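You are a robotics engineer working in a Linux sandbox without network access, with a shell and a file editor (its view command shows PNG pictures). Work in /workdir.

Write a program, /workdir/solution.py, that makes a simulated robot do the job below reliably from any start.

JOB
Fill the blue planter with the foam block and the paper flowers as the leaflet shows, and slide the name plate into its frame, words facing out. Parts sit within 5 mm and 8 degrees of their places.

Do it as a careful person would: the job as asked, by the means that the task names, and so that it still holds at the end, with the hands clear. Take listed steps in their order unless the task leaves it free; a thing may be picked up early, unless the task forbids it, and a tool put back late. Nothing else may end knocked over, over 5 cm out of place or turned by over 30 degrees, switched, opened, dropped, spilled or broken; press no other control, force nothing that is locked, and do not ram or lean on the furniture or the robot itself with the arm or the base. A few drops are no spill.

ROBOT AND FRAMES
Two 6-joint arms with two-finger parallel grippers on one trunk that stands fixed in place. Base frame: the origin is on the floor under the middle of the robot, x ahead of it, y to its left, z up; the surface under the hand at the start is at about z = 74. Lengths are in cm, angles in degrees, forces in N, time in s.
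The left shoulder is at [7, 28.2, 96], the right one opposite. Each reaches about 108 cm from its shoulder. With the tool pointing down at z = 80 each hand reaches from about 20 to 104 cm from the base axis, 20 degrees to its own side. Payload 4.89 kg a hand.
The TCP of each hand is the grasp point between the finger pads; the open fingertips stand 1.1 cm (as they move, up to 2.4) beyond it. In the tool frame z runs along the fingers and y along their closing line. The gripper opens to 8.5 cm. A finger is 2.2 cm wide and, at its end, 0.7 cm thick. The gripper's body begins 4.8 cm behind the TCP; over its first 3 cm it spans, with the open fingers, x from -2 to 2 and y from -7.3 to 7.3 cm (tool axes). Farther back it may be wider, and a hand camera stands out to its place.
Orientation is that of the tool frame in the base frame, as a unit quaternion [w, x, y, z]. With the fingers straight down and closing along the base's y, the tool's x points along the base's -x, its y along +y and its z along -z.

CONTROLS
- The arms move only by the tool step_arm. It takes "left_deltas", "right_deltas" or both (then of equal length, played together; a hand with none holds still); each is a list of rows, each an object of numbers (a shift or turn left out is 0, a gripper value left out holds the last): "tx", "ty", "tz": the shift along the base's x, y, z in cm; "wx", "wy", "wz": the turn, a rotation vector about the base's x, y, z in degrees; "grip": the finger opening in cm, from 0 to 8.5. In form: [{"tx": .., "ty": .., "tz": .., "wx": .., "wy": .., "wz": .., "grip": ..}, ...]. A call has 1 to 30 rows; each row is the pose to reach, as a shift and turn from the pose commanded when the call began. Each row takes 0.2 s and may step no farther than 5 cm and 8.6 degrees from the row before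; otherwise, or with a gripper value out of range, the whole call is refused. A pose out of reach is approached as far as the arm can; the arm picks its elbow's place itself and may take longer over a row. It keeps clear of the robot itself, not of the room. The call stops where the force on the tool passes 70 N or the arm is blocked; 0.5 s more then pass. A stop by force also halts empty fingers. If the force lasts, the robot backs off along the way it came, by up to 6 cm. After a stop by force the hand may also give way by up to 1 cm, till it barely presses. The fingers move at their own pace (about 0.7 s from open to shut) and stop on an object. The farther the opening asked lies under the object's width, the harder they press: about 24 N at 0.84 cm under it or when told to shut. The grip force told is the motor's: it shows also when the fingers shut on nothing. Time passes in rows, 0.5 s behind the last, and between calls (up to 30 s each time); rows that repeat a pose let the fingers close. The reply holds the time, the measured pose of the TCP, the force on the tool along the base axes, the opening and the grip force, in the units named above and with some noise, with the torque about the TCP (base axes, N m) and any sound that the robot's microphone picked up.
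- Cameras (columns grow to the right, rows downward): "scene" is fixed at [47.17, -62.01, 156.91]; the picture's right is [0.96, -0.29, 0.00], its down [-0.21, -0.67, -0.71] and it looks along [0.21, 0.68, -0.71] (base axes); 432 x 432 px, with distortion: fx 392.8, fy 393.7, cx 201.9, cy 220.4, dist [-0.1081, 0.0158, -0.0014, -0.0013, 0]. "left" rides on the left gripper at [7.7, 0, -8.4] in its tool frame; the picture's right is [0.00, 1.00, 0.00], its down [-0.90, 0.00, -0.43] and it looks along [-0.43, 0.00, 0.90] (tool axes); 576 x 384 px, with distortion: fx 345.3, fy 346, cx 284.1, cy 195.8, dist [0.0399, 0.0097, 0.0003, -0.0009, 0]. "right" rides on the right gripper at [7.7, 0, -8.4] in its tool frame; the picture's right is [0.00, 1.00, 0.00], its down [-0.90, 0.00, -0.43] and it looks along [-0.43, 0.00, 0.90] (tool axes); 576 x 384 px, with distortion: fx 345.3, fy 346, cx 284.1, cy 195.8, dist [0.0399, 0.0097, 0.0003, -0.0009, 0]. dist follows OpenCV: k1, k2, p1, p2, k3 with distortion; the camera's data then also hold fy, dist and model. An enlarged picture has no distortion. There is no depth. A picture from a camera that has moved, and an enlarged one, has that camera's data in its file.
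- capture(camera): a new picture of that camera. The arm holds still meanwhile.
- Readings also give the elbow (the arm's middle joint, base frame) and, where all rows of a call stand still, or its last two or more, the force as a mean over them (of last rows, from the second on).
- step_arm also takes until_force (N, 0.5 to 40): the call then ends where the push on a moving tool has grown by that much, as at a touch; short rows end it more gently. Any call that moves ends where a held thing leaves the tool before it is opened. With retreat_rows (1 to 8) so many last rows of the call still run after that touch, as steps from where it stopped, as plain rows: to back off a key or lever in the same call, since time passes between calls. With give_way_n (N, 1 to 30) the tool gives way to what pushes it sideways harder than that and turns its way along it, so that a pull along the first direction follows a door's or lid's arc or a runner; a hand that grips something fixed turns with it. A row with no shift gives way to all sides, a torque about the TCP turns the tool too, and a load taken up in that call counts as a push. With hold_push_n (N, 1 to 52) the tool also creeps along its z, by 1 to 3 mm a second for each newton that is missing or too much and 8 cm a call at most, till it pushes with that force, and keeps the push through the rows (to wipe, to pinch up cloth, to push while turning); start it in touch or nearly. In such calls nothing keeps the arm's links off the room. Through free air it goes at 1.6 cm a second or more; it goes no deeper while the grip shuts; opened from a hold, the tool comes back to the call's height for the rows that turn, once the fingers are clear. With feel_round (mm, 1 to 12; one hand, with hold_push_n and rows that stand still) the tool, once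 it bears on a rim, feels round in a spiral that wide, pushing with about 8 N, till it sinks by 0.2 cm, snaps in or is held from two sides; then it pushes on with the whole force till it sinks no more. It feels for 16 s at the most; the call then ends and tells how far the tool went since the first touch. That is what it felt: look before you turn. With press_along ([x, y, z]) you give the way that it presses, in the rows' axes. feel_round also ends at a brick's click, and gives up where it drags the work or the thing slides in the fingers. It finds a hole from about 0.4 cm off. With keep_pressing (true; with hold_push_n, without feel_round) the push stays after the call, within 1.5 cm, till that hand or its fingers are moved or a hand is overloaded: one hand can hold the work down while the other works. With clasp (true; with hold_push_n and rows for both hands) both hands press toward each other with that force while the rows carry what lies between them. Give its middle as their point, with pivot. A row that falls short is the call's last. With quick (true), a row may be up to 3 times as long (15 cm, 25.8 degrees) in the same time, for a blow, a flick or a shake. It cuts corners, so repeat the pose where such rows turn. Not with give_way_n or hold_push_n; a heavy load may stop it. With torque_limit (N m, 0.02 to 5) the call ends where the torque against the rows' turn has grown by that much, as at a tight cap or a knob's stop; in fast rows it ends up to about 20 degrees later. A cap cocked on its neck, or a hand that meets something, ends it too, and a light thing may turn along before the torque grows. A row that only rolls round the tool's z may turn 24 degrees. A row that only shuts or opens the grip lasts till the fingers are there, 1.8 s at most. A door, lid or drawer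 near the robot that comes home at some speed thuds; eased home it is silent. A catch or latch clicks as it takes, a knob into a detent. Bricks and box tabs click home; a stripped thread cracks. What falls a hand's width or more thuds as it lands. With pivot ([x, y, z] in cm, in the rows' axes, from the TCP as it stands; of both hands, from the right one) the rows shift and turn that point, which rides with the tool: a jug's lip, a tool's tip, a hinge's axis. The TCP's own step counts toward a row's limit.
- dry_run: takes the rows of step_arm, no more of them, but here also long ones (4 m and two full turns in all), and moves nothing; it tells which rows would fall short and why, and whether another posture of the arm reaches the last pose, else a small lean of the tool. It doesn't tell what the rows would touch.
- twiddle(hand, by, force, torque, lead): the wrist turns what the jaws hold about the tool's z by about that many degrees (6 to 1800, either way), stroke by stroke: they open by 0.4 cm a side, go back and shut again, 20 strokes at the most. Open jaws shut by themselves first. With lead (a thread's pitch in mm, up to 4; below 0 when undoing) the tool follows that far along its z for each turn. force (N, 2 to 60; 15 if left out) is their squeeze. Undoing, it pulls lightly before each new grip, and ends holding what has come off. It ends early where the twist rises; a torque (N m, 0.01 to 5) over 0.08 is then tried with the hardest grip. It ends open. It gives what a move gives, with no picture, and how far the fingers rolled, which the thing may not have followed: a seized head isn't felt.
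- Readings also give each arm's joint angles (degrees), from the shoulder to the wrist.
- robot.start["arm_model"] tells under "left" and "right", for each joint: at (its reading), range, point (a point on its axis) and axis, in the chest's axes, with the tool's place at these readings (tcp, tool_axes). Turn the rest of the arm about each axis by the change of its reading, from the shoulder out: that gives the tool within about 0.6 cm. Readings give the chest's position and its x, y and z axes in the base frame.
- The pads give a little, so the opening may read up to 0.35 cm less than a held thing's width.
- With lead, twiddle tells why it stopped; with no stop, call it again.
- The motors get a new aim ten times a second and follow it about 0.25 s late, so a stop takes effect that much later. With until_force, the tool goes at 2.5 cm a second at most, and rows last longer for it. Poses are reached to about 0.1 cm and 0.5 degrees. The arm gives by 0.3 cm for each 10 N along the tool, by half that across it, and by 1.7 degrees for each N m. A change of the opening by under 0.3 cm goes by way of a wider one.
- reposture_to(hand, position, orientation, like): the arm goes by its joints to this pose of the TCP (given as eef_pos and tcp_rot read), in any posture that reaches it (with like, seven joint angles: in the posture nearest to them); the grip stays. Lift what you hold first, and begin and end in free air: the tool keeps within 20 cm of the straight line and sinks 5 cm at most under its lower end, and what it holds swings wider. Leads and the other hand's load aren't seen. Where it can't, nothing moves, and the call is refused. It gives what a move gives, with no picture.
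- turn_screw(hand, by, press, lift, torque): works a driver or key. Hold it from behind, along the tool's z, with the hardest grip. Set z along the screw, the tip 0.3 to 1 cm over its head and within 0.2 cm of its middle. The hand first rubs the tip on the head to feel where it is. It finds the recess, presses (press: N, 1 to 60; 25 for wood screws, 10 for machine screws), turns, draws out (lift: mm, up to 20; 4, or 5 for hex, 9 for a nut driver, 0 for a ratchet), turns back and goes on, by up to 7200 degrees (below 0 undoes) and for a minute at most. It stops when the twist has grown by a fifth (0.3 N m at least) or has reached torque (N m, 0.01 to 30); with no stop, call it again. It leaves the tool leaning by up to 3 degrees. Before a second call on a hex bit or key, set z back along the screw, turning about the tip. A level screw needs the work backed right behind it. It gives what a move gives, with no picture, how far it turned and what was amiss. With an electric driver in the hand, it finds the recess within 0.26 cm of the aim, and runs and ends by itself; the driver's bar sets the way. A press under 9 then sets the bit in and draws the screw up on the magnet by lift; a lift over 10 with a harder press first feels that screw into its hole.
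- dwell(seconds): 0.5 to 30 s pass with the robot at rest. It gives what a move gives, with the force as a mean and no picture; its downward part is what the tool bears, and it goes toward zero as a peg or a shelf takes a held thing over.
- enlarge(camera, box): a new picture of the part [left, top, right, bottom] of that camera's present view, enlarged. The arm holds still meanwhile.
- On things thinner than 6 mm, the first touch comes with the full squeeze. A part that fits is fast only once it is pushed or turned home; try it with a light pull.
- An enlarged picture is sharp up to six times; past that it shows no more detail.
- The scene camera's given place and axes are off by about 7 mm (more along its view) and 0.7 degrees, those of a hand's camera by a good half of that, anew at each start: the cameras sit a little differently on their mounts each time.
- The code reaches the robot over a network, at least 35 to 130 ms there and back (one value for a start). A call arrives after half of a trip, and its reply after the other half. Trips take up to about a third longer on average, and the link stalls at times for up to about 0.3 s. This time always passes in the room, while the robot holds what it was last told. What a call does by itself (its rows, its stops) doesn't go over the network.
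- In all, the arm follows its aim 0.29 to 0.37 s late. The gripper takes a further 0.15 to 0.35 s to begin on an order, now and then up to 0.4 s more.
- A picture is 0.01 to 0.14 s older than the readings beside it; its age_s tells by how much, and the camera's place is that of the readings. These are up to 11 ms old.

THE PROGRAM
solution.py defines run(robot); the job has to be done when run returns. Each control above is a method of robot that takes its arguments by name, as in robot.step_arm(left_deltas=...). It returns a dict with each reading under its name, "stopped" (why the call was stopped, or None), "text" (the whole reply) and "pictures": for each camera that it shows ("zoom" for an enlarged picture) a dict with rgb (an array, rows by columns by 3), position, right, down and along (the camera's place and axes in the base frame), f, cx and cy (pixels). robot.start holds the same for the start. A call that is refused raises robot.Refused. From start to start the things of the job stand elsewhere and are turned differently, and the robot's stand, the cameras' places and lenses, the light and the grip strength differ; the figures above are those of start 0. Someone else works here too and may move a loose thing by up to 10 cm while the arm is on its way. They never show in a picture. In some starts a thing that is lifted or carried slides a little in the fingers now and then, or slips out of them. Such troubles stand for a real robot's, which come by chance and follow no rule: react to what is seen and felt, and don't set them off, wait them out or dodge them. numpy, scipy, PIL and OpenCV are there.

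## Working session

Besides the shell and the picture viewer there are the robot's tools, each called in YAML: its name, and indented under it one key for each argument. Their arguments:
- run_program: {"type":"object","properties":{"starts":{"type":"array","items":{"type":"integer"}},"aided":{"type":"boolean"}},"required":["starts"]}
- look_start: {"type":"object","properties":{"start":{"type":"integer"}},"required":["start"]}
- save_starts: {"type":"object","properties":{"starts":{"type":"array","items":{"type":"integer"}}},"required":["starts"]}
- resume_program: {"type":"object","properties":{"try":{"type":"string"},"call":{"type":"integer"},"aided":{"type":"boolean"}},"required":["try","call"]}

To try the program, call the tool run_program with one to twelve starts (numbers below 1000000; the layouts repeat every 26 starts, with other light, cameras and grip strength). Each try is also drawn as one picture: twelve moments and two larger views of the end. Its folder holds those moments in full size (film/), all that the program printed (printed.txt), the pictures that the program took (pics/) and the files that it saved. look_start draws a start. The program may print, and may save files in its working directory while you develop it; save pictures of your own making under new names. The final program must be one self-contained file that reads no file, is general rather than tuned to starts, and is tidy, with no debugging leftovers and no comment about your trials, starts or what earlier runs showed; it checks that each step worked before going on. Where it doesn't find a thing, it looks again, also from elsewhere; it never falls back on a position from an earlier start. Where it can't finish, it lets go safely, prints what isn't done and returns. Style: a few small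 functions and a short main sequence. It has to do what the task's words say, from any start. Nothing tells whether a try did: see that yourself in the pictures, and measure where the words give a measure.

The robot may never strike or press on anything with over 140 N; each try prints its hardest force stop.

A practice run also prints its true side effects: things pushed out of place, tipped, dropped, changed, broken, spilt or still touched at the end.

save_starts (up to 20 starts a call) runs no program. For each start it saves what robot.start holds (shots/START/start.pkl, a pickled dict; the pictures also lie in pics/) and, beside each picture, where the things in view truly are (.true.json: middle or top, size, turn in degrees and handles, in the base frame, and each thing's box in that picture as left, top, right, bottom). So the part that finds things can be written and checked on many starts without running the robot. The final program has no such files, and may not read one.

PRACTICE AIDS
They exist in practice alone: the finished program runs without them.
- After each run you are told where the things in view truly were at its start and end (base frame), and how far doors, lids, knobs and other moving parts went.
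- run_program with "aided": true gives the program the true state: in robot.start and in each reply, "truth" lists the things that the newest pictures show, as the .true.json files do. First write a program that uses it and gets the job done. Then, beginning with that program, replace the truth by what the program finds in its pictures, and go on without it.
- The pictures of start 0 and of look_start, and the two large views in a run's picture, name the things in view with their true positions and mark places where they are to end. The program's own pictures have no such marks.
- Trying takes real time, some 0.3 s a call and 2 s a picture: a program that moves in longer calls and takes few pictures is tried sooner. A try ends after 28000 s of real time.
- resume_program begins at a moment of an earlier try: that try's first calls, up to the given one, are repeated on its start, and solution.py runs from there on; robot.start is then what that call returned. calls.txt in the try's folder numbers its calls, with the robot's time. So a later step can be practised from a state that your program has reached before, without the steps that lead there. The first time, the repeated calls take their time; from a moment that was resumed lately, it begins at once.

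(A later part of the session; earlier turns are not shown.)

```bash
cd /workdir; cat dev/src/10_* dev/src/20_* dev/src/25_* dev/src/30_*
```

```text
"""Fills the planter as the leaflet shows: name plate, foam block, tulips, daisies.

Lengths are in cm and angles in degrees. A pose is a 4 x 4 matrix, and most helpers
also take stacks of poses. A flower's frame has its origin at the tip of the stem
and z toward the head. A box's frame lies in the middle of its top face, with x along
its length and y toward its back.
"""
from contextlib import suppress
from dataclasses import dataclass, replace
from functools import cached_property
from itertools import islice, product

import cv2
import numpy as np
from scipy import ndimage
from scipy.optimize import least_squares
from scipy.spatial import cKDTree
from scipy.spatial.transform import Rotation

X, Y, Z = np.eye(3)
SIDE = {"left": 1, "right": -1}
OTHER = {"left": "right", "right": "left"}


class Trouble(Exception):
    """A step did not work out and has to be begun again."""


class NoWay(Trouble):
    """An arm cannot get to a pose, but it has touched nothing."""


# ---------------------------------------------------------------- geometry

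def length(v):
    return np.linalg.norm(v, axis=-1)


def unit(v):
    return v / np.maximum(length(v), 1e-9)[..., None]


def dot(a, b):
    return np.sum(a * b, axis=-1)


def angle(a, b):
    return np.degrees(np.arccos(np.clip(dot(unit(a), unit(b)), -1, 1)))


def heading(azimuth, elevation=0.0):
    az, el = np.broadcast_arrays(np.radians(azimuth), np.radians(elevation))
    return np.stack([np.cos(az) * np.cos(el), np.sin(az) * np.cos(el), np.sin(el)], -1)


def azimuth(v):
    return np.degrees(np.arctan2(v[..., 1], v[..., 0]))


def frame(origin, z, x):
    """The pose at origin with this z axis and its x axis as near to x as can be."""
    origin, z, x = np.broadcast_arrays(np.asarray(origin, float), unit(z), x)
    x = unit(x - dot(x, z)[..., None] * z)
    pose = np.zeros(z.shape[:-1] + (4, 4))
    pose[..., :3, :] = np.stack([x, np.cross(z, x), z, origin], -1)
    pose[..., 3, 3] = 1
    return pose


def shift(v):
    return frame(v, Z, X)


def turn(rotvec):
    rotvec = np.asarray(rotvec, float)
    pose = shift(np.zeros(rotvec.shape))
    matrix = Rotation.from_rotvec(rotvec.reshape(-1, 3), degrees=True).as_matrix()
    pose[..., :3, :3] = matrix.reshape(rotvec.shape + (3,))
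    return pose


def spin(axis, degrees):
    return turn(np.multiply.outer(np.asarray(degrees, float), axis))


def nudge(six):
    return shift(six[:3]) @ turn(six[3:])


def at(pose):
    return pose[..., :3, 3]


def axis(pose, i):
    return pose[..., :3, i]


def inverse(pose):
    return np.linalg.inv(pose)


def carry(pose, points):
    return points @ np.swapaxes(pose[..., :3, :3], -1, -2) + at(pose)[..., None, :]


def difference(a, b):
    """The shift and the rotation vector, in base axes, that lead from pose a to pose b."""
    rotation = Rotation.from_matrix(b[..., :3, :3] @ np.swapaxes(a[..., :3, :3], -1, -2))
    return at(b) - at(a), rotation.as_rotvec(degrees=True)


def grid(*ranges):
    return np.stack(np.meshgrid(*ranges, indexing="ij"), -1)


# ---------------------------------------------------------------- the robot's body

UPPER_ARM, FOREARM, WRIST_INSET, WRIST_LINK, HAND_LENGTH = 42.5, 39.2, 13.4, 10.0, 24.2
CAMERA = frame([7.7, 0, -8.4], np.array([-0.431, 0, 0.902]), Y)


def finger_reach(gap):
    """How far the fingertips stand beyond the TCP at this opening."""
    return 2.38 - 1.28 * (gap / 8.5) ** 2.7


def gripper_balls(gap):
    """Rows of x, y, z, radius that cover the gripper in its tool frame."""
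    y, z = gap / 2, finger_reach(gap)
    finger = [(x * (1.1 - r), y + out, z - back, r) for x in (-1, 0, 1)
              for out, back, r in ((0.35, 0.38, 0.38), (0.65, 1.3, 0.65), (0.65, 2.4, 0.7))]
    finger += [(x, y + out, z, 0) for x in (-1.1, 1.1) for out in (0, 0.7)]
    finger += [(0, y + 0.9, z - 3.6, 1.3), (0, y + 1.8, z - 4.9, 1.8),
               (0, 3.8 + 0.5 * y, z - 7.2, 2.0), (0, 5.3 + 0.2 * y, -8, 2.2)]
    body = [(0, 0, -6.5, 2.8), (0, 0, -10.5, 4.6), (0, 0, -15, 5.0), (0, 0, -19.5, 5.8),
            (8.3, 0, -10, 2.4), (5.2, 0, -11.6, 1.5), (-4.2, 0, -10.3, 3.0)]
    return np.vstack([finger, np.array(finger) * [1, -1, 1, 1], body])


def wrist_axes(hand, tool_z, tcp):
    """The wrist's middle, the normal of the arm's plane and the axis of the wrist's link."""
    wrist = tcp - HAND_LENGTH * tool_z
    out = wrist - [6, 42 * SIDE[hand], 96]
    inset = np.arcsin(WRIST_INSET / np.maximum(length(out[..., :2]), WRIST_INSET))
    across = heading(azimuth(out) + SIDE[hand] * np.degrees(inset) + 90)
    return wrist, across, unit(np.cross(tool_z, across))


def wrist_roll(hand, pose):
    link = wrist_axes(hand, axis(pose, 2), at(pose))[2]
    return np.degrees(np.arctan2(dot(link, axis(pose, 1)), -dot(link, axis(pose, 0))))


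def tool_pose(hand, tcp, tool_z, roll):
    link = wrist_axes(hand, unit(tool_z), np.asarray(tcp, float))[2]
    return frame(tcp, tool_z, -link) @ spin(Z, roll)


def arm_balls(hand, pose):
    """Balls that cover the arm behind the gripper, and whether it can take the pose."""
    base = np.array([6, 42 * SIDE[hand], 96.0])
    wrist, across, link = wrist_axes(hand, axis(pose, 2), at(pose))
    knee = wrist - WRIST_LINK * link
    cuff = knee + SIDE[hand] * WRIST_INSET * across
    span, way = length(cuff - base), unit(cuff - base)
    along = (span ** 2 + UPPER_ARM ** 2 - FOREARM ** 2) / (2 * span)
    rise = np.sqrt(np.maximum(UPPER_ARM ** 2 - along ** 2, 0))
    elbow = base + along[..., None] * way + rise[..., None] * np.cross(way, across)
    centres = [wrist, wrist - 3 * axis(pose, 2), (wrist + knee) / 2, knee, (knee + cuff) / 2]
    centres += [cuff + t * (elbow - cuff) for t in np.linspace(0, 1, 7)]
    centres = np.stack(centres, -2)
    camera_room = length(centres[..., 4:, :] - at(pose @ CAMERA)[..., None, :]).min(-1)
    able = ((span > 31) & (span < UPPER_ARM + FOREARM - 1.0) & (wrist[..., 0] > 20)
            & (abs(wrist_roll(hand, pose)) < 168) & (abs(dot(across, axis(pose, 2))) < 0.75)
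            & (axis(pose, 2)[..., 2] < -0.35) & (camera_room > 14.5))
    return centres, able


def body_balls(hand, pose, gap, load=None):
    """Centres and radii of balls over hand, arm and load, and whether the pose is in reach."""
    balls = gripper_balls(gap) if load is None else np.vstack([gripper_balls(gap), load])
    arm, able = arm_balls(hand, pose)
    centres = np.concatenate([carry(pose, balls[:, :3]), arm], -2)
    return centres, np.r_[balls[:, 3], np.full(arm.shape[-2], 7.5)], able


def sweep(hand, stops):
    """Poses in small steps through the stops, on a way that the wrist's roll allows."""
    poses = []
    for a, b in zip(stops[:-1], stops[1:]):
        rolls = wrist_roll(hand, a), wrist_roll(hand, b)
        swing = abs(rolls[1] - rolls[0]) + angle(axis(a, 2), axis(b, 2))
        count = int(max(length(at(b) - at(a)) * 1.3 / 2.8, swing * 1.2 / 5.5)) + 1
        t = np.linspace(0, 1, count + 1)[1:, None]
        poses.append(tool_pose(hand, at(a) + t * (at(b) - at(a)),
                               axis(a, 2) + t * (axis(b, 2) - axis(a, 2)),
                               rolls[0] + t[:, 0] * (rolls[1] - rolls[0])))
    return np.concatenate(poses)


# ---------------------------------------------------------------- the parts

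PLANTER, WALL = np.array([22.6, 6.8, 4.6]), 0.7
FOAM = np.array([21.0, 5.2, 5.2])
PLATE, PLATE_BLOCK = np.array([8.0, 0.3, 4.4]), np.array([10.0, 5.0, 1.8])
SLOT, POST_TOP, LEDGE, FLOOR = np.array([8.12, 0.42]), -0.6, -3.2, -3.8    # heights from the rim
WORDS, WORDS_AT = (5.9, 0.5), np.array([0, -0.15, -2.31])       # the red line on the plate
HOLE_RADIUS, HOLE_DEPTH, STEM_RADIUS = 0.33, 3.2, 0.29
LEAFLET_HEIGHT, LEAFLET_SLOPE, BLOCK_HEIGHT = 27.0, 2.0, 4.5


@dataclass(frozen=True)
class Handle:
    """Where and how the fingers can take a flower."""
    place: float            # along the stem; None for as high on the bare stem as there is room
    widths: tuple           # the least and the most that the fingers may find there
    depths: tuple = (0.3, 0.6, 1.0)                 # of the fingertips beyond the stem's axis
    slants: tuple = (55, 70, 85, 100, 115, 130)     # of the fingers against the stem
    rolls: tuple = (0, 180)                         # of the hand about the fingers


@dataclass(frozen=True)
class Species:
    name: str
    bare_stem: float        # length from the tip to the first leaf or to the calyx
    green: float            # length from the tip to the head
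    head: tuple             # place along the stem and radius of the round part of the head
    girth: tuple            # places along the stem, and the radii there
    slope: float            # of the stem when the flower lies on the table
    handles: tuple          # the best first


STEM = Handle(None, (0.58, 0.58), (0, 0.15, 0.3, 0.5))
FOR_PLANTING = replace(STEM, slants=(45, 52, 59, 66), rolls=(0,))
TULIP = Species("tulip", 6.2, 13.4, (15.15, 1.78),
                ((0, 6.2, 8, 12.3, 13.4, 14.6, 18.1), (0.29, 0.29, 1.1, 1.6, 0.9, 1.8, 1.7)), 6,
                (STEM, Handle(15.7, (3.2, 3.6)), Handle(10, (0.6, 3)), Handle(7.5, (0.6, 1.9)),
                 Handle(15.8, (3.6, 4.9), (-0.6,), (88,), (90, 270))))
DAISY = Species("daisy", 5.0, 5.6, (6.5, 0.68),
                ((0, 5.0, 5.7, 5.8, 6.4, 6.5, 7.2), (0.29, 0.29, 0.7, 2.1, 2.1, 0.7, 0.6)), 17,
                (STEM, Handle(6.1, (3.6, 4.3))))

# The leaflet's plan: each flower and its hole, in the frame of the foam block.
PLAN = [(TULIP, "red", (-8.1, 1.3, 0)), (TULIP, "yellow", (-2.7, 1.3, 0)),
        (TULIP, "purple", (2.7, 1.3, 0)), (TULIP, "orange", (8.1, 1.3, 0)),
        (DAISY, "white", (-5.4, -1.3, 0)), (DAISY, "pink", (0, -1.3, 0)),
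        (DAISY, "white", (5.4, -1.3, 0))]
HOLES = np.array([hole for _, _, hole in PLAN])
PLATE_HOME = shift([0, -(PLANTER[1] + SLOT[1]) / 2, LEDGE + PLATE[2]])
PLATE_IN_BLOCK = shift([0, 0, 0.7 + PLATE[2] - PLATE_BLOCK[2]])
FOAM_HOME = shift([0, 0, FLOOR + FOAM[2]])


@dataclass(eq=False)
class Flower:
    species: Species
    colour: str
    pose: np.ndarray

    def __str__(self):
        return f"{self.colour} {self.species.name}"

    @property
    def head_colour(self):
        return self.colour if self.species is TULIP else "yellow"

    def point(self, along):
        return at(self.pose) + np.multiply.outer(along, axis(self.pose, 2))

    def settle(self, table):
        """Keeps the stem's tip from lying under the table top."""
        tip, head = at(self.pose).copy(), self.point(self.species.head[0])
        tip[2] = max(tip[2], table + 0.25)
        self.pose = frame(tip, head - tip, axis(self.pose, 0))

    def balls(self):
        places, radii = self.species.girth
        along = np.arange(0.3, places[-1] - radii[-1] + 0.3, 0.6)
        return np.c_[self.point(along), np.interp(along, places, radii)]

    def skin(self):
        places, radii = self.species.girth
        along = np.arange(0, places[-1], 0.3)
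        rings = np.interp(along, places, radii)[:, None, None] * heading(np.arange(0, 360, 20))
        return carry(self.pose, (rings + along[:, None, None] * Z).reshape(-1, 3))


@dataclass(eq=False)
class Box:
    name: str
    size: np.ndarray
    pose: np.ndarray

    def __str__(self):
        return self.name

    def balls(self):
        radius = max(self.size[1] / 2, 0.7)
        ticks = [np.linspace(-1, 1, int(side / radius) + 1) * max(side / 2 - 0.85 * radius, 0)
                 for side in self.size]
        centres = np.unique(grid(*ticks).reshape(-1, 3), axis=0) - Z * self.size[2] / 2
        return np.c_[carry(self.pose, centres), np.full(len(centres), radius)]

    def skin(self):
        points = grid(*(np.linspace(-0.5, 0.5, int(side / 0.4) + 2) for side in self.size)).reshape(-1, 3)
        return carry(self.pose, (points[abs(points).max(1) == 0.5] - Z / 2) * self.size)

    def outside(self, points):
        """How far the points lie outside the box, along each of its axes."""
        return np.maximum(abs(carry(inverse(self.pose), points) + Z * self.size[2] / 2) - self.size / 2, 0)


def moved(pose, balls):
    return np.c_[carry(pose, balls[:, :3]), balls[:, 3]]


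def sits_at(pose, home, reach=0.35, twist=5):
    off, rotation = difference(home, pose)
    return length(off) < reach and length(rotation) < twist
# ---------------------------------------------------------------- pictures

# Hue from, hue to, saturation from, saturation to, with the table top balanced to white.
COLOURS = {
    "paper": (195, 290, 0.055, 0.24), "table": (10, 100, 0.0, 0.15),
    "wood": (22, 39, 0.2, 0.6), "green": (78, 135, 0.17, 1), "blue": (207, 224, 0.3, 0.6),
    "pink": (322, 368, 0.2, 0.55), "red": (342, 368, 0.55, 1), "orange": (12, 29.5, 0.47, 1),
    "yellow": (37, 60, 0.52, 1), "purple": (248, 280, 0.4, 1),
}
LABEL = {name: i for i, name in enumerate(["unseen", "other", *COLOURS])}


class Camera:
    """What is learnt about a hand's camera: its colour balance and its seat on the mount."""

    def __init__(self):
        self.gains = None
        self.seat = np.eye(4)

    def balance(self, pictures):
        """Takes the commonest tint of the light pixels for the table's."""
        rgb = np.concatenate([p.rgb[::4, ::4].reshape(-1, 3) for p in pictures]).astype(float)
        rgb = rgb[(rgb.min(1) > 110) & (rgb.max(1) < 245)]
        tint = np.log(rgb[:, 1:2] / rgb)
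        centre = np.median(tint, 0)
        for reach in (0.2, 0.1, 0.06, 0.04, 0.04):
            centre = np.median(tint[length(tint - centre) < reach], 0)
        self.gains = np.exp(centre).astype(np.float32)


class Picture:
    """A picture without distortion. Pixels that the given balls hide count as unseen."""

    def __init__(self, data, camera, balls):
        self.camera, self.mount = camera, frame(data["position"], np.array(data["along"]), data["right"])
        self.lens = np.array([[data["f"], 0, data["cx"] - 0.5],
                              [0, data.get("fy", data["f"]), data["cy"] - 0.5], [0, 0, 1]])
        dist = np.array(data.get("dist", np.zeros(5)), float)
        self.rgb = cv2.undistort(np.ascontiguousarray(data["rgb"]), self.lens, dist)
        self.seen = cv2.undistort(np.full(self.rgb.shape[:2], 255, np.uint8), self.lens, dist)
        for ball in balls:
            if dot(ball[:3] - self.eye, axis(self.pose, 2)) > 2 * ball[3]:
                centre = np.clip(self.pixels(ball[:3]), -1e4, 1e4).astype(int).tolist()
                cv2.circle(self.seen, centre, int((ball[3] + 0.5) * self.scale(ball[:3])), 0, -1)

    @property
    def pose(self):
        return self.mount @ self.camera.seat

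    @property
    def eye(self):
        return at(self.pose)

    def scale(self, points):
        """Pixels per cm at the points."""
        return self.lens[0, 0] / np.maximum(dot(points - self.eye, axis(self.pose, 2)), 0.1)

    def pixels(self, points):
        image = (points - self.eye) @ self.pose[:3, :3] @ self.lens.T
        return image[..., :2] / np.maximum(image[..., 2:], 0.1)

    @cached_property
    def colours(self):
        return cv2.GaussianBlur(self.rgb * self.camera.gains, (0, 0), 0.7)

    @cached_property
    def labels(self):
        hue, saturation, value = cv2.split(cv2.cvtColor(self.colours, cv2.COLOR_RGB2HSV))
        labels = np.full(hue.shape, LABEL["other"], np.uint8)
        labels[saturation < 0.04] = LABEL["table"]
        for name, (first, last, weakest, strongest) in COLOURS.items():
            labels[((hue - first) % 360 < last - first) & (saturation >= weakest)
                   & (saturation <= strongest)] = LABEL[name]
        labels[(self.rgb.max(2) > 250) & (saturation < 0.25)] = LABEL["table"]
        pale = np.isin(labels, [LABEL["table"], LABEL["paper"], LABEL["wood"], LABEL["pink"]])
        darkest = np.where(pale, 0.42, 0.15) * np.percentile(value, 95)
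        labels[(value < darkest) & (labels != LABEL["green"]) | (value < 14)] = LABEL["other"]
        return np.where(self.seen == 255, labels, LABEL["unseen"]).astype(np.uint8)

    def label_at(self, points):
        column, row = np.moveaxis(self.pixels(points), -1, 0)
        return ndimage.map_coordinates(self.labels, [row, column], order=0)

    def colour_at(self, points):
        pixels = self.pixels(points).astype(np.float32)
        return cv2.remap(self.colours, pixels, None, cv2.INTER_LINEAR, borderMode=cv2.BORDER_REPLICATE)

    def labels_on(self, plane, shape, step):
        """The labels laid on a grid along the plane's x and y axes."""
        spans = np.stack([step * axis(plane, 1), step * axis(plane, 0), at(plane) - self.eye], 1)
        warp = self.lens @ self.pose[:3, :3].T @ spans
        return cv2.warpPerspective(self.labels, warp, shape[::-1],
                                   flags=cv2.WARP_INVERSE_MAP | cv2.INTER_NEAREST)
```

```bash
cd /workdir; cat dev/src/40_* dev/src/50_*
```

```text
# ---------------------------------------------------------------- measuring
#
# A "marks" function takes a picture, a thing's pose and a reach, and looks for the thing's
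# features that far round where they should be. Each feature gives a point in the thing's
# frame, and a point and the normal of a plane in the room that it was seen to lie on.

UPRIGHT, ANY_WAY = np.array([1, 1, 1, 0, 0, 1]), np.array([1, 1, 1, 1, 1, 0])
ON_TABLE, BETWEEN_PADS = np.array([1, 1, 0, 0, 0, 1]), np.array([1, 0, 1, 0, 1, 0])
SIDEWAYS, IN_HOLE = np.array([0, 1, 1, 1, 0, 0]), np.array([0, 0, 1, 1, 1, 0])
UNTURNED, LOOSE = np.array([0, 1, 1, 0, 0, 0]), np.array([1, 1, 1, 1, 1, 1])


def fit(pose, marks, pictures, free, reaches=(1.0, 0.6, 0.35, 0.2, 0.12)):
    """The pose that suits the marks best, and the marks that agree with it."""
    for reach in reaches:
        points, seen, normals = map(np.concatenate, zip(*(marks(p, pose, reach) for p in pictures)))

        def misses(step):
            off = dot(carry(pose @ nudge(step * free), points) - seen, normals)
            damped = np.sign(off) * np.sqrt(np.log1p((4 * off / reach) ** 2)) * reach / 4
            return np.r_[damped, step * [0.04, 0.04, 0.04, 0.006, 0.006, 0.006]]

        pose = pose @ nudge(least_squares(misses, np.zeros(6), max_nfev=20).x * free)
    return pose, points[abs(dot(carry(pose, points) - seen, normals)) < 0.07]


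def edge_marks(picture, pose, points, tangents, colour, reach):
    """Marks for an outline that runs anticlockwise round an area of this colour."""
    there = carry(pose, points)
    outward = unit(np.cross(tangents @ pose[:3, :3].T, picture.eye - there))
    pixel = 1 / picture.scale(there.mean(0))
    step, lag = max(pixel / 2, 0.01), 3
    count = int(reach / step) + 1
    offsets = step * np.arange(-count - 2 * lag, count + 2 * lag + 1)
    line = there[:, None] + offsets[:, None] * outward[:, None]
    colours, labels = picture.colour_at(line), picture.label_at(line)
    contrast = length(colours[:, 2 * lag:] - colours[:, :-2 * lag])[:, lag:-lag]
    inside, outside = labels[:, :-4 * lag], labels[:, 4 * lag:]
    contrast = contrast * (outside != LABEL["unseen"])
    rows = np.arange(len(points))
    choice = (contrast * (inside == LABEL[colour]) * np.where(outside == inside, 0.4, 1)).argmax(1)
    near = abs(np.arange(contrast.shape[1]) - choice[:, None]) <= lag
    weight = near * np.maximum(contrast - 0.6 * contrast[rows, choice][:, None], 0)
    offset = weight @ offsets[2 * lag:-2 * lag] / np.maximum(weight.sum(1), 1e-6)
    good = ((contrast[rows, choice] > 12) & (inside[rows, choice] == LABEL[colour])
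            & (choice > 0) & (choice < 2 * count))
    return points[good], (there + offset[:, None] * outward)[good], outward[good]


def spot_marks(picture, points, seen):
    """Marks for single points, each seen on the ray through a point in the room."""
    points, seen = np.reshape(points, (-1, 3)), np.reshape(seen, (-1, 3))
    ray = frame(seen, seen - picture.eye, axis(picture.pose, 0))
    return np.vstack([points] * 2), np.vstack([seen] * 2), np.vstack([axis(ray, 0), axis(ray, 1)])


def rim_marks(picture, pose, reach):
    points, tangents = [], []
    for inset, (out, way) in product((0, WALL), ((X, Y), (Y, -X), (-X, -Y), (-Y, X))):
        half = abs(way @ PLANTER) / 2 - WALL - 0.3
        along = np.linspace(-half, half, 9 + int(half))[:, None]
        points.append(out * (PLANTER / 2 - inset) + along * way)
        tangents.append(np.tile(-way if inset else way, (len(along), 1)))
    return edge_marks(picture, pose, np.vstack(points), np.vstack(tangents), "blue", reach)


def hole_marks(picture, pose, reach):
    step, half = 0.04, reach + 0.6
    ticks = np.arange(-half, half, step)
    patch = grid(ticks, ticks, [0.0])[:, :, 0]
    points, seen = [], []
    for hole in HOLES:
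        there = carry(pose, hole + patch)
        shade, labels = picture.colour_at(there)[..., 1], picture.label_at(there)
        if np.mean(labels == LABEL["green"]) < 0.3:
            continue
        shade = shade / np.median(shade[labels == LABEL["green"]])
        blobs, count = ndimage.label(shade < 0.62)
        for index in range(1, count + 1):
            dark = patch[blobs == index]
            size = np.sqrt(len(dark) / np.pi) * step
            round_it = ndimage.binary_dilation(blobs == index, iterations=3)
            if (0.75 < size / HOLE_RADIUS < 1.25 and length(dark - dark.mean(0)).max() < 1.25 * size
                    and abs(dark).max() < half - 2 * step and labels[round_it].all()):
                weight = round_it * np.clip((0.8 - shade) / 0.35, 0, 1)
                points.append(hole)
                seen.append(np.tensordot(weight, there, 2) / weight.sum())
    return spot_marks(picture, points, seen)


def best_box(layer, step, size, yaws, border, wall=np.inf):
    """The score, middle cell and yaw of the box in which the layer stands out most from its border."""
    half = int((size[0] / 2 + 2 * border) / step)
    ticks = np.arange(-half, half + 1) * step
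    found = []
    for yaw in yaws:
        out = (abs(grid(ticks, ticks, [0])[:, :, 0] @ spin(Z, yaw)[:3, :2]) - np.array(size[:2]) / 2).max(-1)
        inside, around = (out < 0) & (out > -wall), (out > 0.14 * border) & (out < border)
        scores = cv2.filter2D(layer, -1, inside / inside.sum() - around / around.sum(), borderType=cv2.BORDER_CONSTANT)
        found.append((scores.max(), np.unravel_index(scores.argmax(), scores.shape), yaw))
    return max(found)


def print_marks(picture, pose, reach):
    """Marks for the two ends of the red line of words on the plate."""
    step, margin = 0.05, 2 * reach + 0.6
    patch = WORDS_AT + grid(np.arange(-3 - margin, 3 + margin, step), [0], np.arange(-margin, margin, step))[:, 0]
    red, green, blue = np.log(np.moveaxis(picture.colour_at(carry(pose, patch)) + 8, -1, 0))
    tints = [tint - np.percentile(tint[len(tint) // 4:-len(tint) // 4], 40) for tint in (red - green, red + blue - 2 * green)]
    ink = ndimage.grey_closing(np.clip(np.minimum(*tints) / 0.1 - 0.3, 0, 1), (7, 1))
    score, cell, slope = best_box(ink, step, WORDS, np.arange(-30, 31, 1.5) * min(reach, 1), 0.35)
    legible = score > 0.35 and angle(at(pose) - picture.eye, axis(pose, 1)) < 78
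    ends = np.outer([-0.5, 0.5] if legible else [], X) * WORDS[0]
    return spot_marks(picture, WORDS_AT + ends, carry(pose @ shift(patch[cell]) @ spin(Y, -slope), ends))


def plate_marks(picture, pose, reach):
    """Marks for the plate's words; at short reach, where they show, for the outline of its face."""
    words = print_marks(picture, pose, reach)
    if reach > 0.4 or len(words[0]) == 0:
        return words
    points, tangents = [], []
    for out, way in ((X, Z), (Z, -X), (-X, -Z), (-Z, X)):
        half = abs(way @ PLATE) / 2 - 0.3
        along = np.arange(-half, half, 0.25)[:, None]
        points.append((out - Y - Z) * PLATE / 2 + along * way)
        tangents.append(np.tile(way, (len(along), 1)))
    return edge_marks(picture, pose, np.vstack(points), np.vstack(tangents), "table", reach)


def flower_marks(flower, head_only=False):
    species = flower.species
    stem = [(s, STEM_RADIUS, side) for s in np.arange(0.6, species.bare_stem - 0.2, 0.3)
            for side in (90, -90)]
    stem += [(0.2, 0.2, side) for side in (165, 180, 195)]
    sides = range(75, 160, 10) if species is TULIP else range(4, 70, 8)
    head = [(*species.head, sign * side) for side in sides for sign in (1, -1)]
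    outlines = [(head, flower.head_colour)] + ([] if head_only else [(stem, "green")])

    def marks(picture, pose, reach):
        found = []
        for outline, colour in outlines:
            along, radius, side = np.array(outline).T
            centres = np.outer(along, Z)
            view = frame(centres, carry(inverse(pose), picture.eye[None]) - centres, Z) @ spin(Z, side)
            points = centres + radius[:, None] * axis(view, 0)
            found.append(edge_marks(picture, pose, points, axis(view, 1), colour, reach))
        return tuple(map(np.concatenate, zip(*found)))

    return marks


def measure(part, pictures, free, reaches=(1.0, 0.6, 0.35, 0.2, 0.12)):
    """Corrects the part's pose by the pictures, and tells whether they show it there."""
    if isinstance(part, Flower):
        marks, enough = flower_marks(part, head_only=free is IN_HOLE), 25 if free is ANY_WAY else 9
    else:
        marks, enough = {"planter": (rim_marks, 25), "foam": (hole_marks, 4), "plate": (plate_marks, 25)}[part.name]
    pose, agreeing = fit(part.pose, marks, pictures, free, reaches)
    note("measure", part, len(agreeing), "moved", np.r_[difference(np.eye(4), inverse(part.pose) @ pose)], "at", at(pose))
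    if len(agreeing) >= enough:
        part.pose = pose
    return len(agreeing) >= enough


def calibrate(cameras, pictures, foam):
    """Seats the cameras so that all their pictures agree on the foam's holes; gives its pose."""
    for reach in (1.3, 0.7, 0.3):
        sightings = []
        for picture in pictures:
            points, seen, _ = hole_marks(picture, foam, reach)
            sightings.append((picture, points, unit(carry(inverse(picture.pose), seen))))

        def misses(values):
            seats = {id(c): nudge(v) for c, v in zip(cameras, values[6:].reshape(-1, 6))}
            pose = foam @ nudge(values[:6] * UPRIGHT)
            off = [np.cross(carry(inverse(p.mount @ seats[id(p.camera)]) @ pose, points), rays).ravel()
                   for p, points, rays in sightings]
            return np.concatenate([*off, 0.01 * values])

        best = least_squares(misses, np.zeros(6 + 6 * len(cameras)), loss="soft_l1", f_scale=0.03)
        foam = foam @ nudge(best.x[:6] * UPRIGHT)
        for camera, values in zip(cameras, best.x[6:].reshape(-1, 6)):
            camera.seat = nudge(values)
    counts = [sum(len(points) for p, points, _ in sightings if p.camera is c) for c in cameras]
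    return foam, counts, np.sqrt(np.mean(best.fun ** 2))
# ---------------------------------------------------------------- finding things

HIDING = 0.85       # how likely wood or blue at a flower's place stands in front of it


class Votes:
    """For each small cell of the room over the table, how many pictures show each colour there."""

    STEP, SHAPE = 0.5, (170, 260, 44)

    def __init__(self, pictures, table):
        self.origin = np.array([30.0, -72.0, table])
        self.counts = np.zeros((len(LABEL), *self.SHAPE), np.uint8)
        for layer in range(self.SHAPE[2]):
            plane = shift(self.origin + layer * self.STEP * Z)
            labels = np.array([p.labels_on(plane, self.SHAPE[:2], self.STEP) for p in pictures])
            for label in LABEL.values():
                self.counts[label, :, :, layer] = np.sum(labels == label, 0)
        self.seen = len(pictures) - self.counts[LABEL["unseen"]]

    def count(self, *colours):
        return sum(self.counts[LABEL[colour]] for colour in colours)

    def share(self, *colours):
        return self.count(*colours) / (self.seen + np.float32(0.7))

    def open_share(self, colour):
        """The colour's share among the pictures in which no block or planter may hide the cell."""
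        return self.count(colour) / (self.seen - np.float32(HIDING) * self.count("wood", "blue") + np.float32(0.7))

    def place(self, cells):
        return self.origin + self.STEP * np.asarray(cells)

    def read(self, volume, points):
        cells = np.moveaxis((points - self.origin) / self.STEP, -1, 0)
        return ndimage.map_coordinates(volume, cells, order=1)

    def cells_of(self, points):
        cells = np.round((points - self.origin) / self.STEP).astype(int)
        volume = np.zeros(self.SHAPE, bool)
        volume[tuple(np.clip(cells, 0, np.array(self.SHAPE) - 1).T)] = True
        return volume

    def peaks(self, volume, least, most):
        """The places of the highest peaks of the volume."""
        cells = np.argwhere((volume == ndimage.maximum_filter(volume, 9)) & (volume > least))
        return self.place(cells[np.argsort(-volume[tuple(cells.T)])[:most]])


def find_box(votes, colour, size, height, wall=np.inf):
    """The pose, up to a half turn, of the best box of this colour with its top at that height."""
    layer = votes.share(colour)[:, :, round(height / votes.STEP)]
    _, cell, yaw = best_box(layer, votes.STEP, size, range(0, 180, 3), 1.5, wall)
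    return frame(votes.place([*cell, height / votes.STEP]), Z, heading(yaw))


def either_way(pose, score):
    return max((pose, pose @ spin(Z, 180)), key=score)


def find_foam(votes, pictures, height):
    pose = find_box(votes, "green", FOAM, height)
    return either_way(pose, lambda way: sum(len(hole_marks(p, way, 1.0)[0]) for p in pictures))


def best_fit(guesses, marks, pictures, free, least, name):
    """The pose, fitted from one of the guesses, that the most marks agree with."""
    pose, agreeing = max((fit(guess, marks, pictures, free) for guess in guesses), key=lambda found: len(found[1]))
    note("best", name, len(agreeing))
    if len(agreeing) < least:
        raise Trouble(f"the {name} is not to be seen")
    return pose


def find_planter(votes, pictures, earlier=None):
    """The planter's pose. Its front is told by the brass posts, or by an earlier scene once it has contents."""
    def posts_seen(way):
        posts = carry(way, grid([-4.1, -3.8, 3.8, 4.1], [-3.7, -4.0], np.arange(-4, -0.4, 0.4)).reshape(2, -1, 3))
        return sum(np.sum(p.label_at(posts) == LABEL["yellow"], 1).min() for p in pictures)

    box = find_box(votes, "blue", PLANTER, PLANTER[2], wall=WALL + 0.1)
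    guesses = [*box @ shift(np.outer([0, -1, 1], Y) * (PLANTER[1] - WALL))] + ([earlier.planter.pose] if earlier else [])
    pose = best_fit(guesses, rim_marks, pictures, ON_TABLE, 60, "planter")
    if earlier and earlier.contents():
        return either_way(pose, lambda way: axis(way, 0) @ axis(earlier.planter.pose, 0))
    return either_way(pose, lambda way: posts_seen(way) - 4 * axis(way, 1)[0])    # far posts hardly show


def hulls(mask, least):
    """The convex hulls of the mask's patches that have at least so many cells."""
    patches, count = ndimage.label(ndimage.binary_dilation(mask, iterations=3))
    for index in range(1, count + 1):
        cells = np.argwhere(mask & (patches == index))
        if len(cells) >= least:
            corners = cv2.convexHull(cells[:, ::-1].astype(np.int32))
            yield cv2.fillConvexPoly(np.zeros(mask.shape, np.uint8), corners, 1) > 0


def find_table(votes):
    """The cells of the table top; toward the robot and to its left it ends where the floor shows."""
    evidence = votes.count("table")[:, :, 0] - 2.8 * votes.count("other")[:, :, 0]
    sums = evidence[::-1].cumsum(0)[::-1].cumsum(1)
    near, left = np.unravel_index(sums.argmax(), sums.shape)
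    top = np.zeros(sums.shape, bool)
    top[near:, :left + 1] = True
    return top


def find_leaflets(votes, table):
    """The heights of the leaflets, which lean away from the robot."""
    paper, bare = (ndimage.gaussian_filter(votes.share(c)[:, :, 0], 1) for c in ("paper", "table"))
    sheets = ndimage.binary_opening((paper > 0.3) & (paper > 1.3 * bare), iterations=2)
    heights = np.zeros(table.shape)
    for base in hulls(sheets & table.any(0), 400):
        ramp = base * np.cumsum(base, 0) * votes.STEP * LEAFLET_SLOPE
        heights = np.maximum(heights, np.minimum(ramp, LEAFLET_HEIGHT))
    return heights


def likeness(flower, pictures):
    """How much the pictures look like the flower at its pose, from 0 to 1."""
    def share(points, colours, views):
        labels = np.array([p.label_at(points) for p in pictures]) * views[:, None]
        maybe_hidden = np.isin(labels, [LABEL["blue"], LABEL["wood"]]).sum() * ("blue" not in colours)
        return np.isin(labels, [LABEL[c] for c in colours]).sum(), np.count_nonzero(labels) - HIDING * maybe_hidden

    along, radius = flower.species.head
    slant = np.array([angle(p.eye - flower.point(along), axis(flower.pose, 2)) for p in pictures])
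    head = flower.point(along) + 0.55 * radius * np.vstack([np.eye(3), -np.eye(3)])
    stem = flower.point(np.arange(0.4, flower.species.green - 0.2, 0.3))
    tints = [flower.head_colour]
    if flower.species is TULIP:
        counts = [share(stem, ["green"], slant > 25), share(head, tints, slant < 150)]
    else:
        calyx = carry(flower.pose, 0.55 * heading(np.arange(0, 360, 60)) + 5.5 * Z)
        front, back = share(head, tints, slant < 75), share(calyx, ["green"], slant > 95)
        counts = [share(stem, ["green"], slant > 55), np.add(front, back),
                  share(flower.point(np.r_[-1.0, -0.7, 7.5, 8.0]), set(COLOURS) - {"green"}, abs(slant - 90) < 40)]
    return np.prod([hits / (total + 2) for hits, total in counts])


def petal_colour(daisy, pictures):
    """The colour of the daisy's petals, or None if the pictures show none."""
    ring = carry(daisy.pose, 1.4 * heading(np.arange(0, 360, 10)) + 6.1 * Z)
    labels = np.array([p.label_at(ring) for p in pictures])
    pink, green, yellow = (np.sum(labels == LABEL[c]) / (np.count_nonzero(labels) + 1) for c in ("pink", "green", "yellow"))
    return None if green + yellow > 0.25 else "pink" if pink > 0.3 else "white"


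def thin_green(votes, parts):
    """How much each cell looks like a stem, leaving out those at the points of known parts."""
    green = votes.open_share("green")
    thin = ndimage.gaussian_filter(green, 0.6) - ndimage.gaussian_filter(green, 1.8)
    return thin * ~ndimage.binary_dilation(votes.cells_of(parts), iterations=3)


def stem_way(votes, stems, origin, along):
    """The direction in which the cells at these distances from the origin look most like a stem."""
    ways = heading(*grid(np.arange(0, 360, 3), np.arange(-90, 91, 3)).reshape(-1, 2).T)
    return ways[votes.read(stems, origin + along[:, None, None] * ways).mean(0).argmax()]


def guesses_from_heads(votes, stems, room, species, colour):
    along, radius = species.head
    blur = 0.55 * radius / votes.STEP
    heads = votes.open_share(colour)
    heads = ndimage.gaussian_filter(heads, blur) - 0.8 * ndimage.gaussian_filter(heads, 2.2 * blur)
    for head in votes.peaks(heads * room, 0.13, 4 if species is TULIP else 10):
        way = stem_way(votes, stems, head, np.arange(0.5, species.green, 0.6) - along)
        yield Flower(species, colour, frame(head - along * way, way, Z + 0.01 * X))


def guesses_from_stems(votes, stems, room):
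    """Daisies along short green sticks: the petals hide a daisy's middle from many sides."""
    along = np.arange(0.3, DAISY.green, 0.5)[:, None, None]
    for seed in votes.peaks(stems * room, 0.1, 12):
        for slopes in ([DAISY.slope], range(30, 91, 6), range(-90, 7, 6)):
            ways = heading(*grid(np.arange(0, 360, 5), slopes).reshape(-1, 2).T)
            tips = seed - along * ways
            scores = votes.read(stems, tips + along[:, None] * ways).mean(0)
            tip, way = np.unravel_index(scores.argmax(), scores.shape)
            yield Flower(DAISY, "yellow", frame(tips[tip, way], ways[way], Z + 0.01 * X))


def confirmed(guesses, pictures):
    """The guessed flowers that the pictures bear out, each fitted to them, the best first."""
    found = []
    for flower in guesses:
        flower.pose = fit(flower.pose, flower_marks(flower), pictures, ANY_WAY)[0]
        if flower.species is DAISY:
            flower.colour = petal_colour(flower, pictures)
        found.append((likeness(flower, pictures), flower))
    return [flower for score, flower in sorted(found, key=lambda pair: -pair[0]) if score > 0.3]


def find_clutter(votes, table, parts):
    """The heights of the blocks and of other people's things; parts are points on the job's own."""
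    level = votes.STEP * np.arange(votes.SHAPE[2])
    wood = (votes.share("wood") > 0.42) & (votes.share("table") < 0.2) & (level <= BLOCK_HEIGHT)
    blocks = np.logical_and.accumulate(wood[:, :, 1:], 2).sum(2) * votes.STEP
    blocks = ndimage.median_filter(blocks, 3)
    taken = ndimage.binary_dilation(votes.cells_of(parts).any(2), iterations=3)
    foreign = ndimage.binary_erosion(table, iterations=2) & ~taken
    foreign &= ndimage.binary_opening(votes.share("table", "blue")[:, :, 0] < 0.15) & (votes.seen[:, :, 0] > 1)
    bright = ndimage.uniform_filter(votes.share("paper"), (3, 3, 1)) > 0.4
    tall = (bright * level * (level < 12)).max(2)
    rest = np.where(tall > BLOCK_HEIGHT, tall + 4, np.where(blocks > 0, 0, 2))
    return np.maximum(blocks, foreign * rest)


def relief(votes, heights):
    """Points over the tops and sides of a map of heights."""
    level = np.arange(0, heights.max() + votes.STEP, votes.STEP)
    top, foot = heights[..., None], ndimage.minimum_filter(heights, 3)[..., None]
    return votes.place(np.argwhere((top > 0) & (level < top + 0.25) & (level > foot - 0.26)))
```

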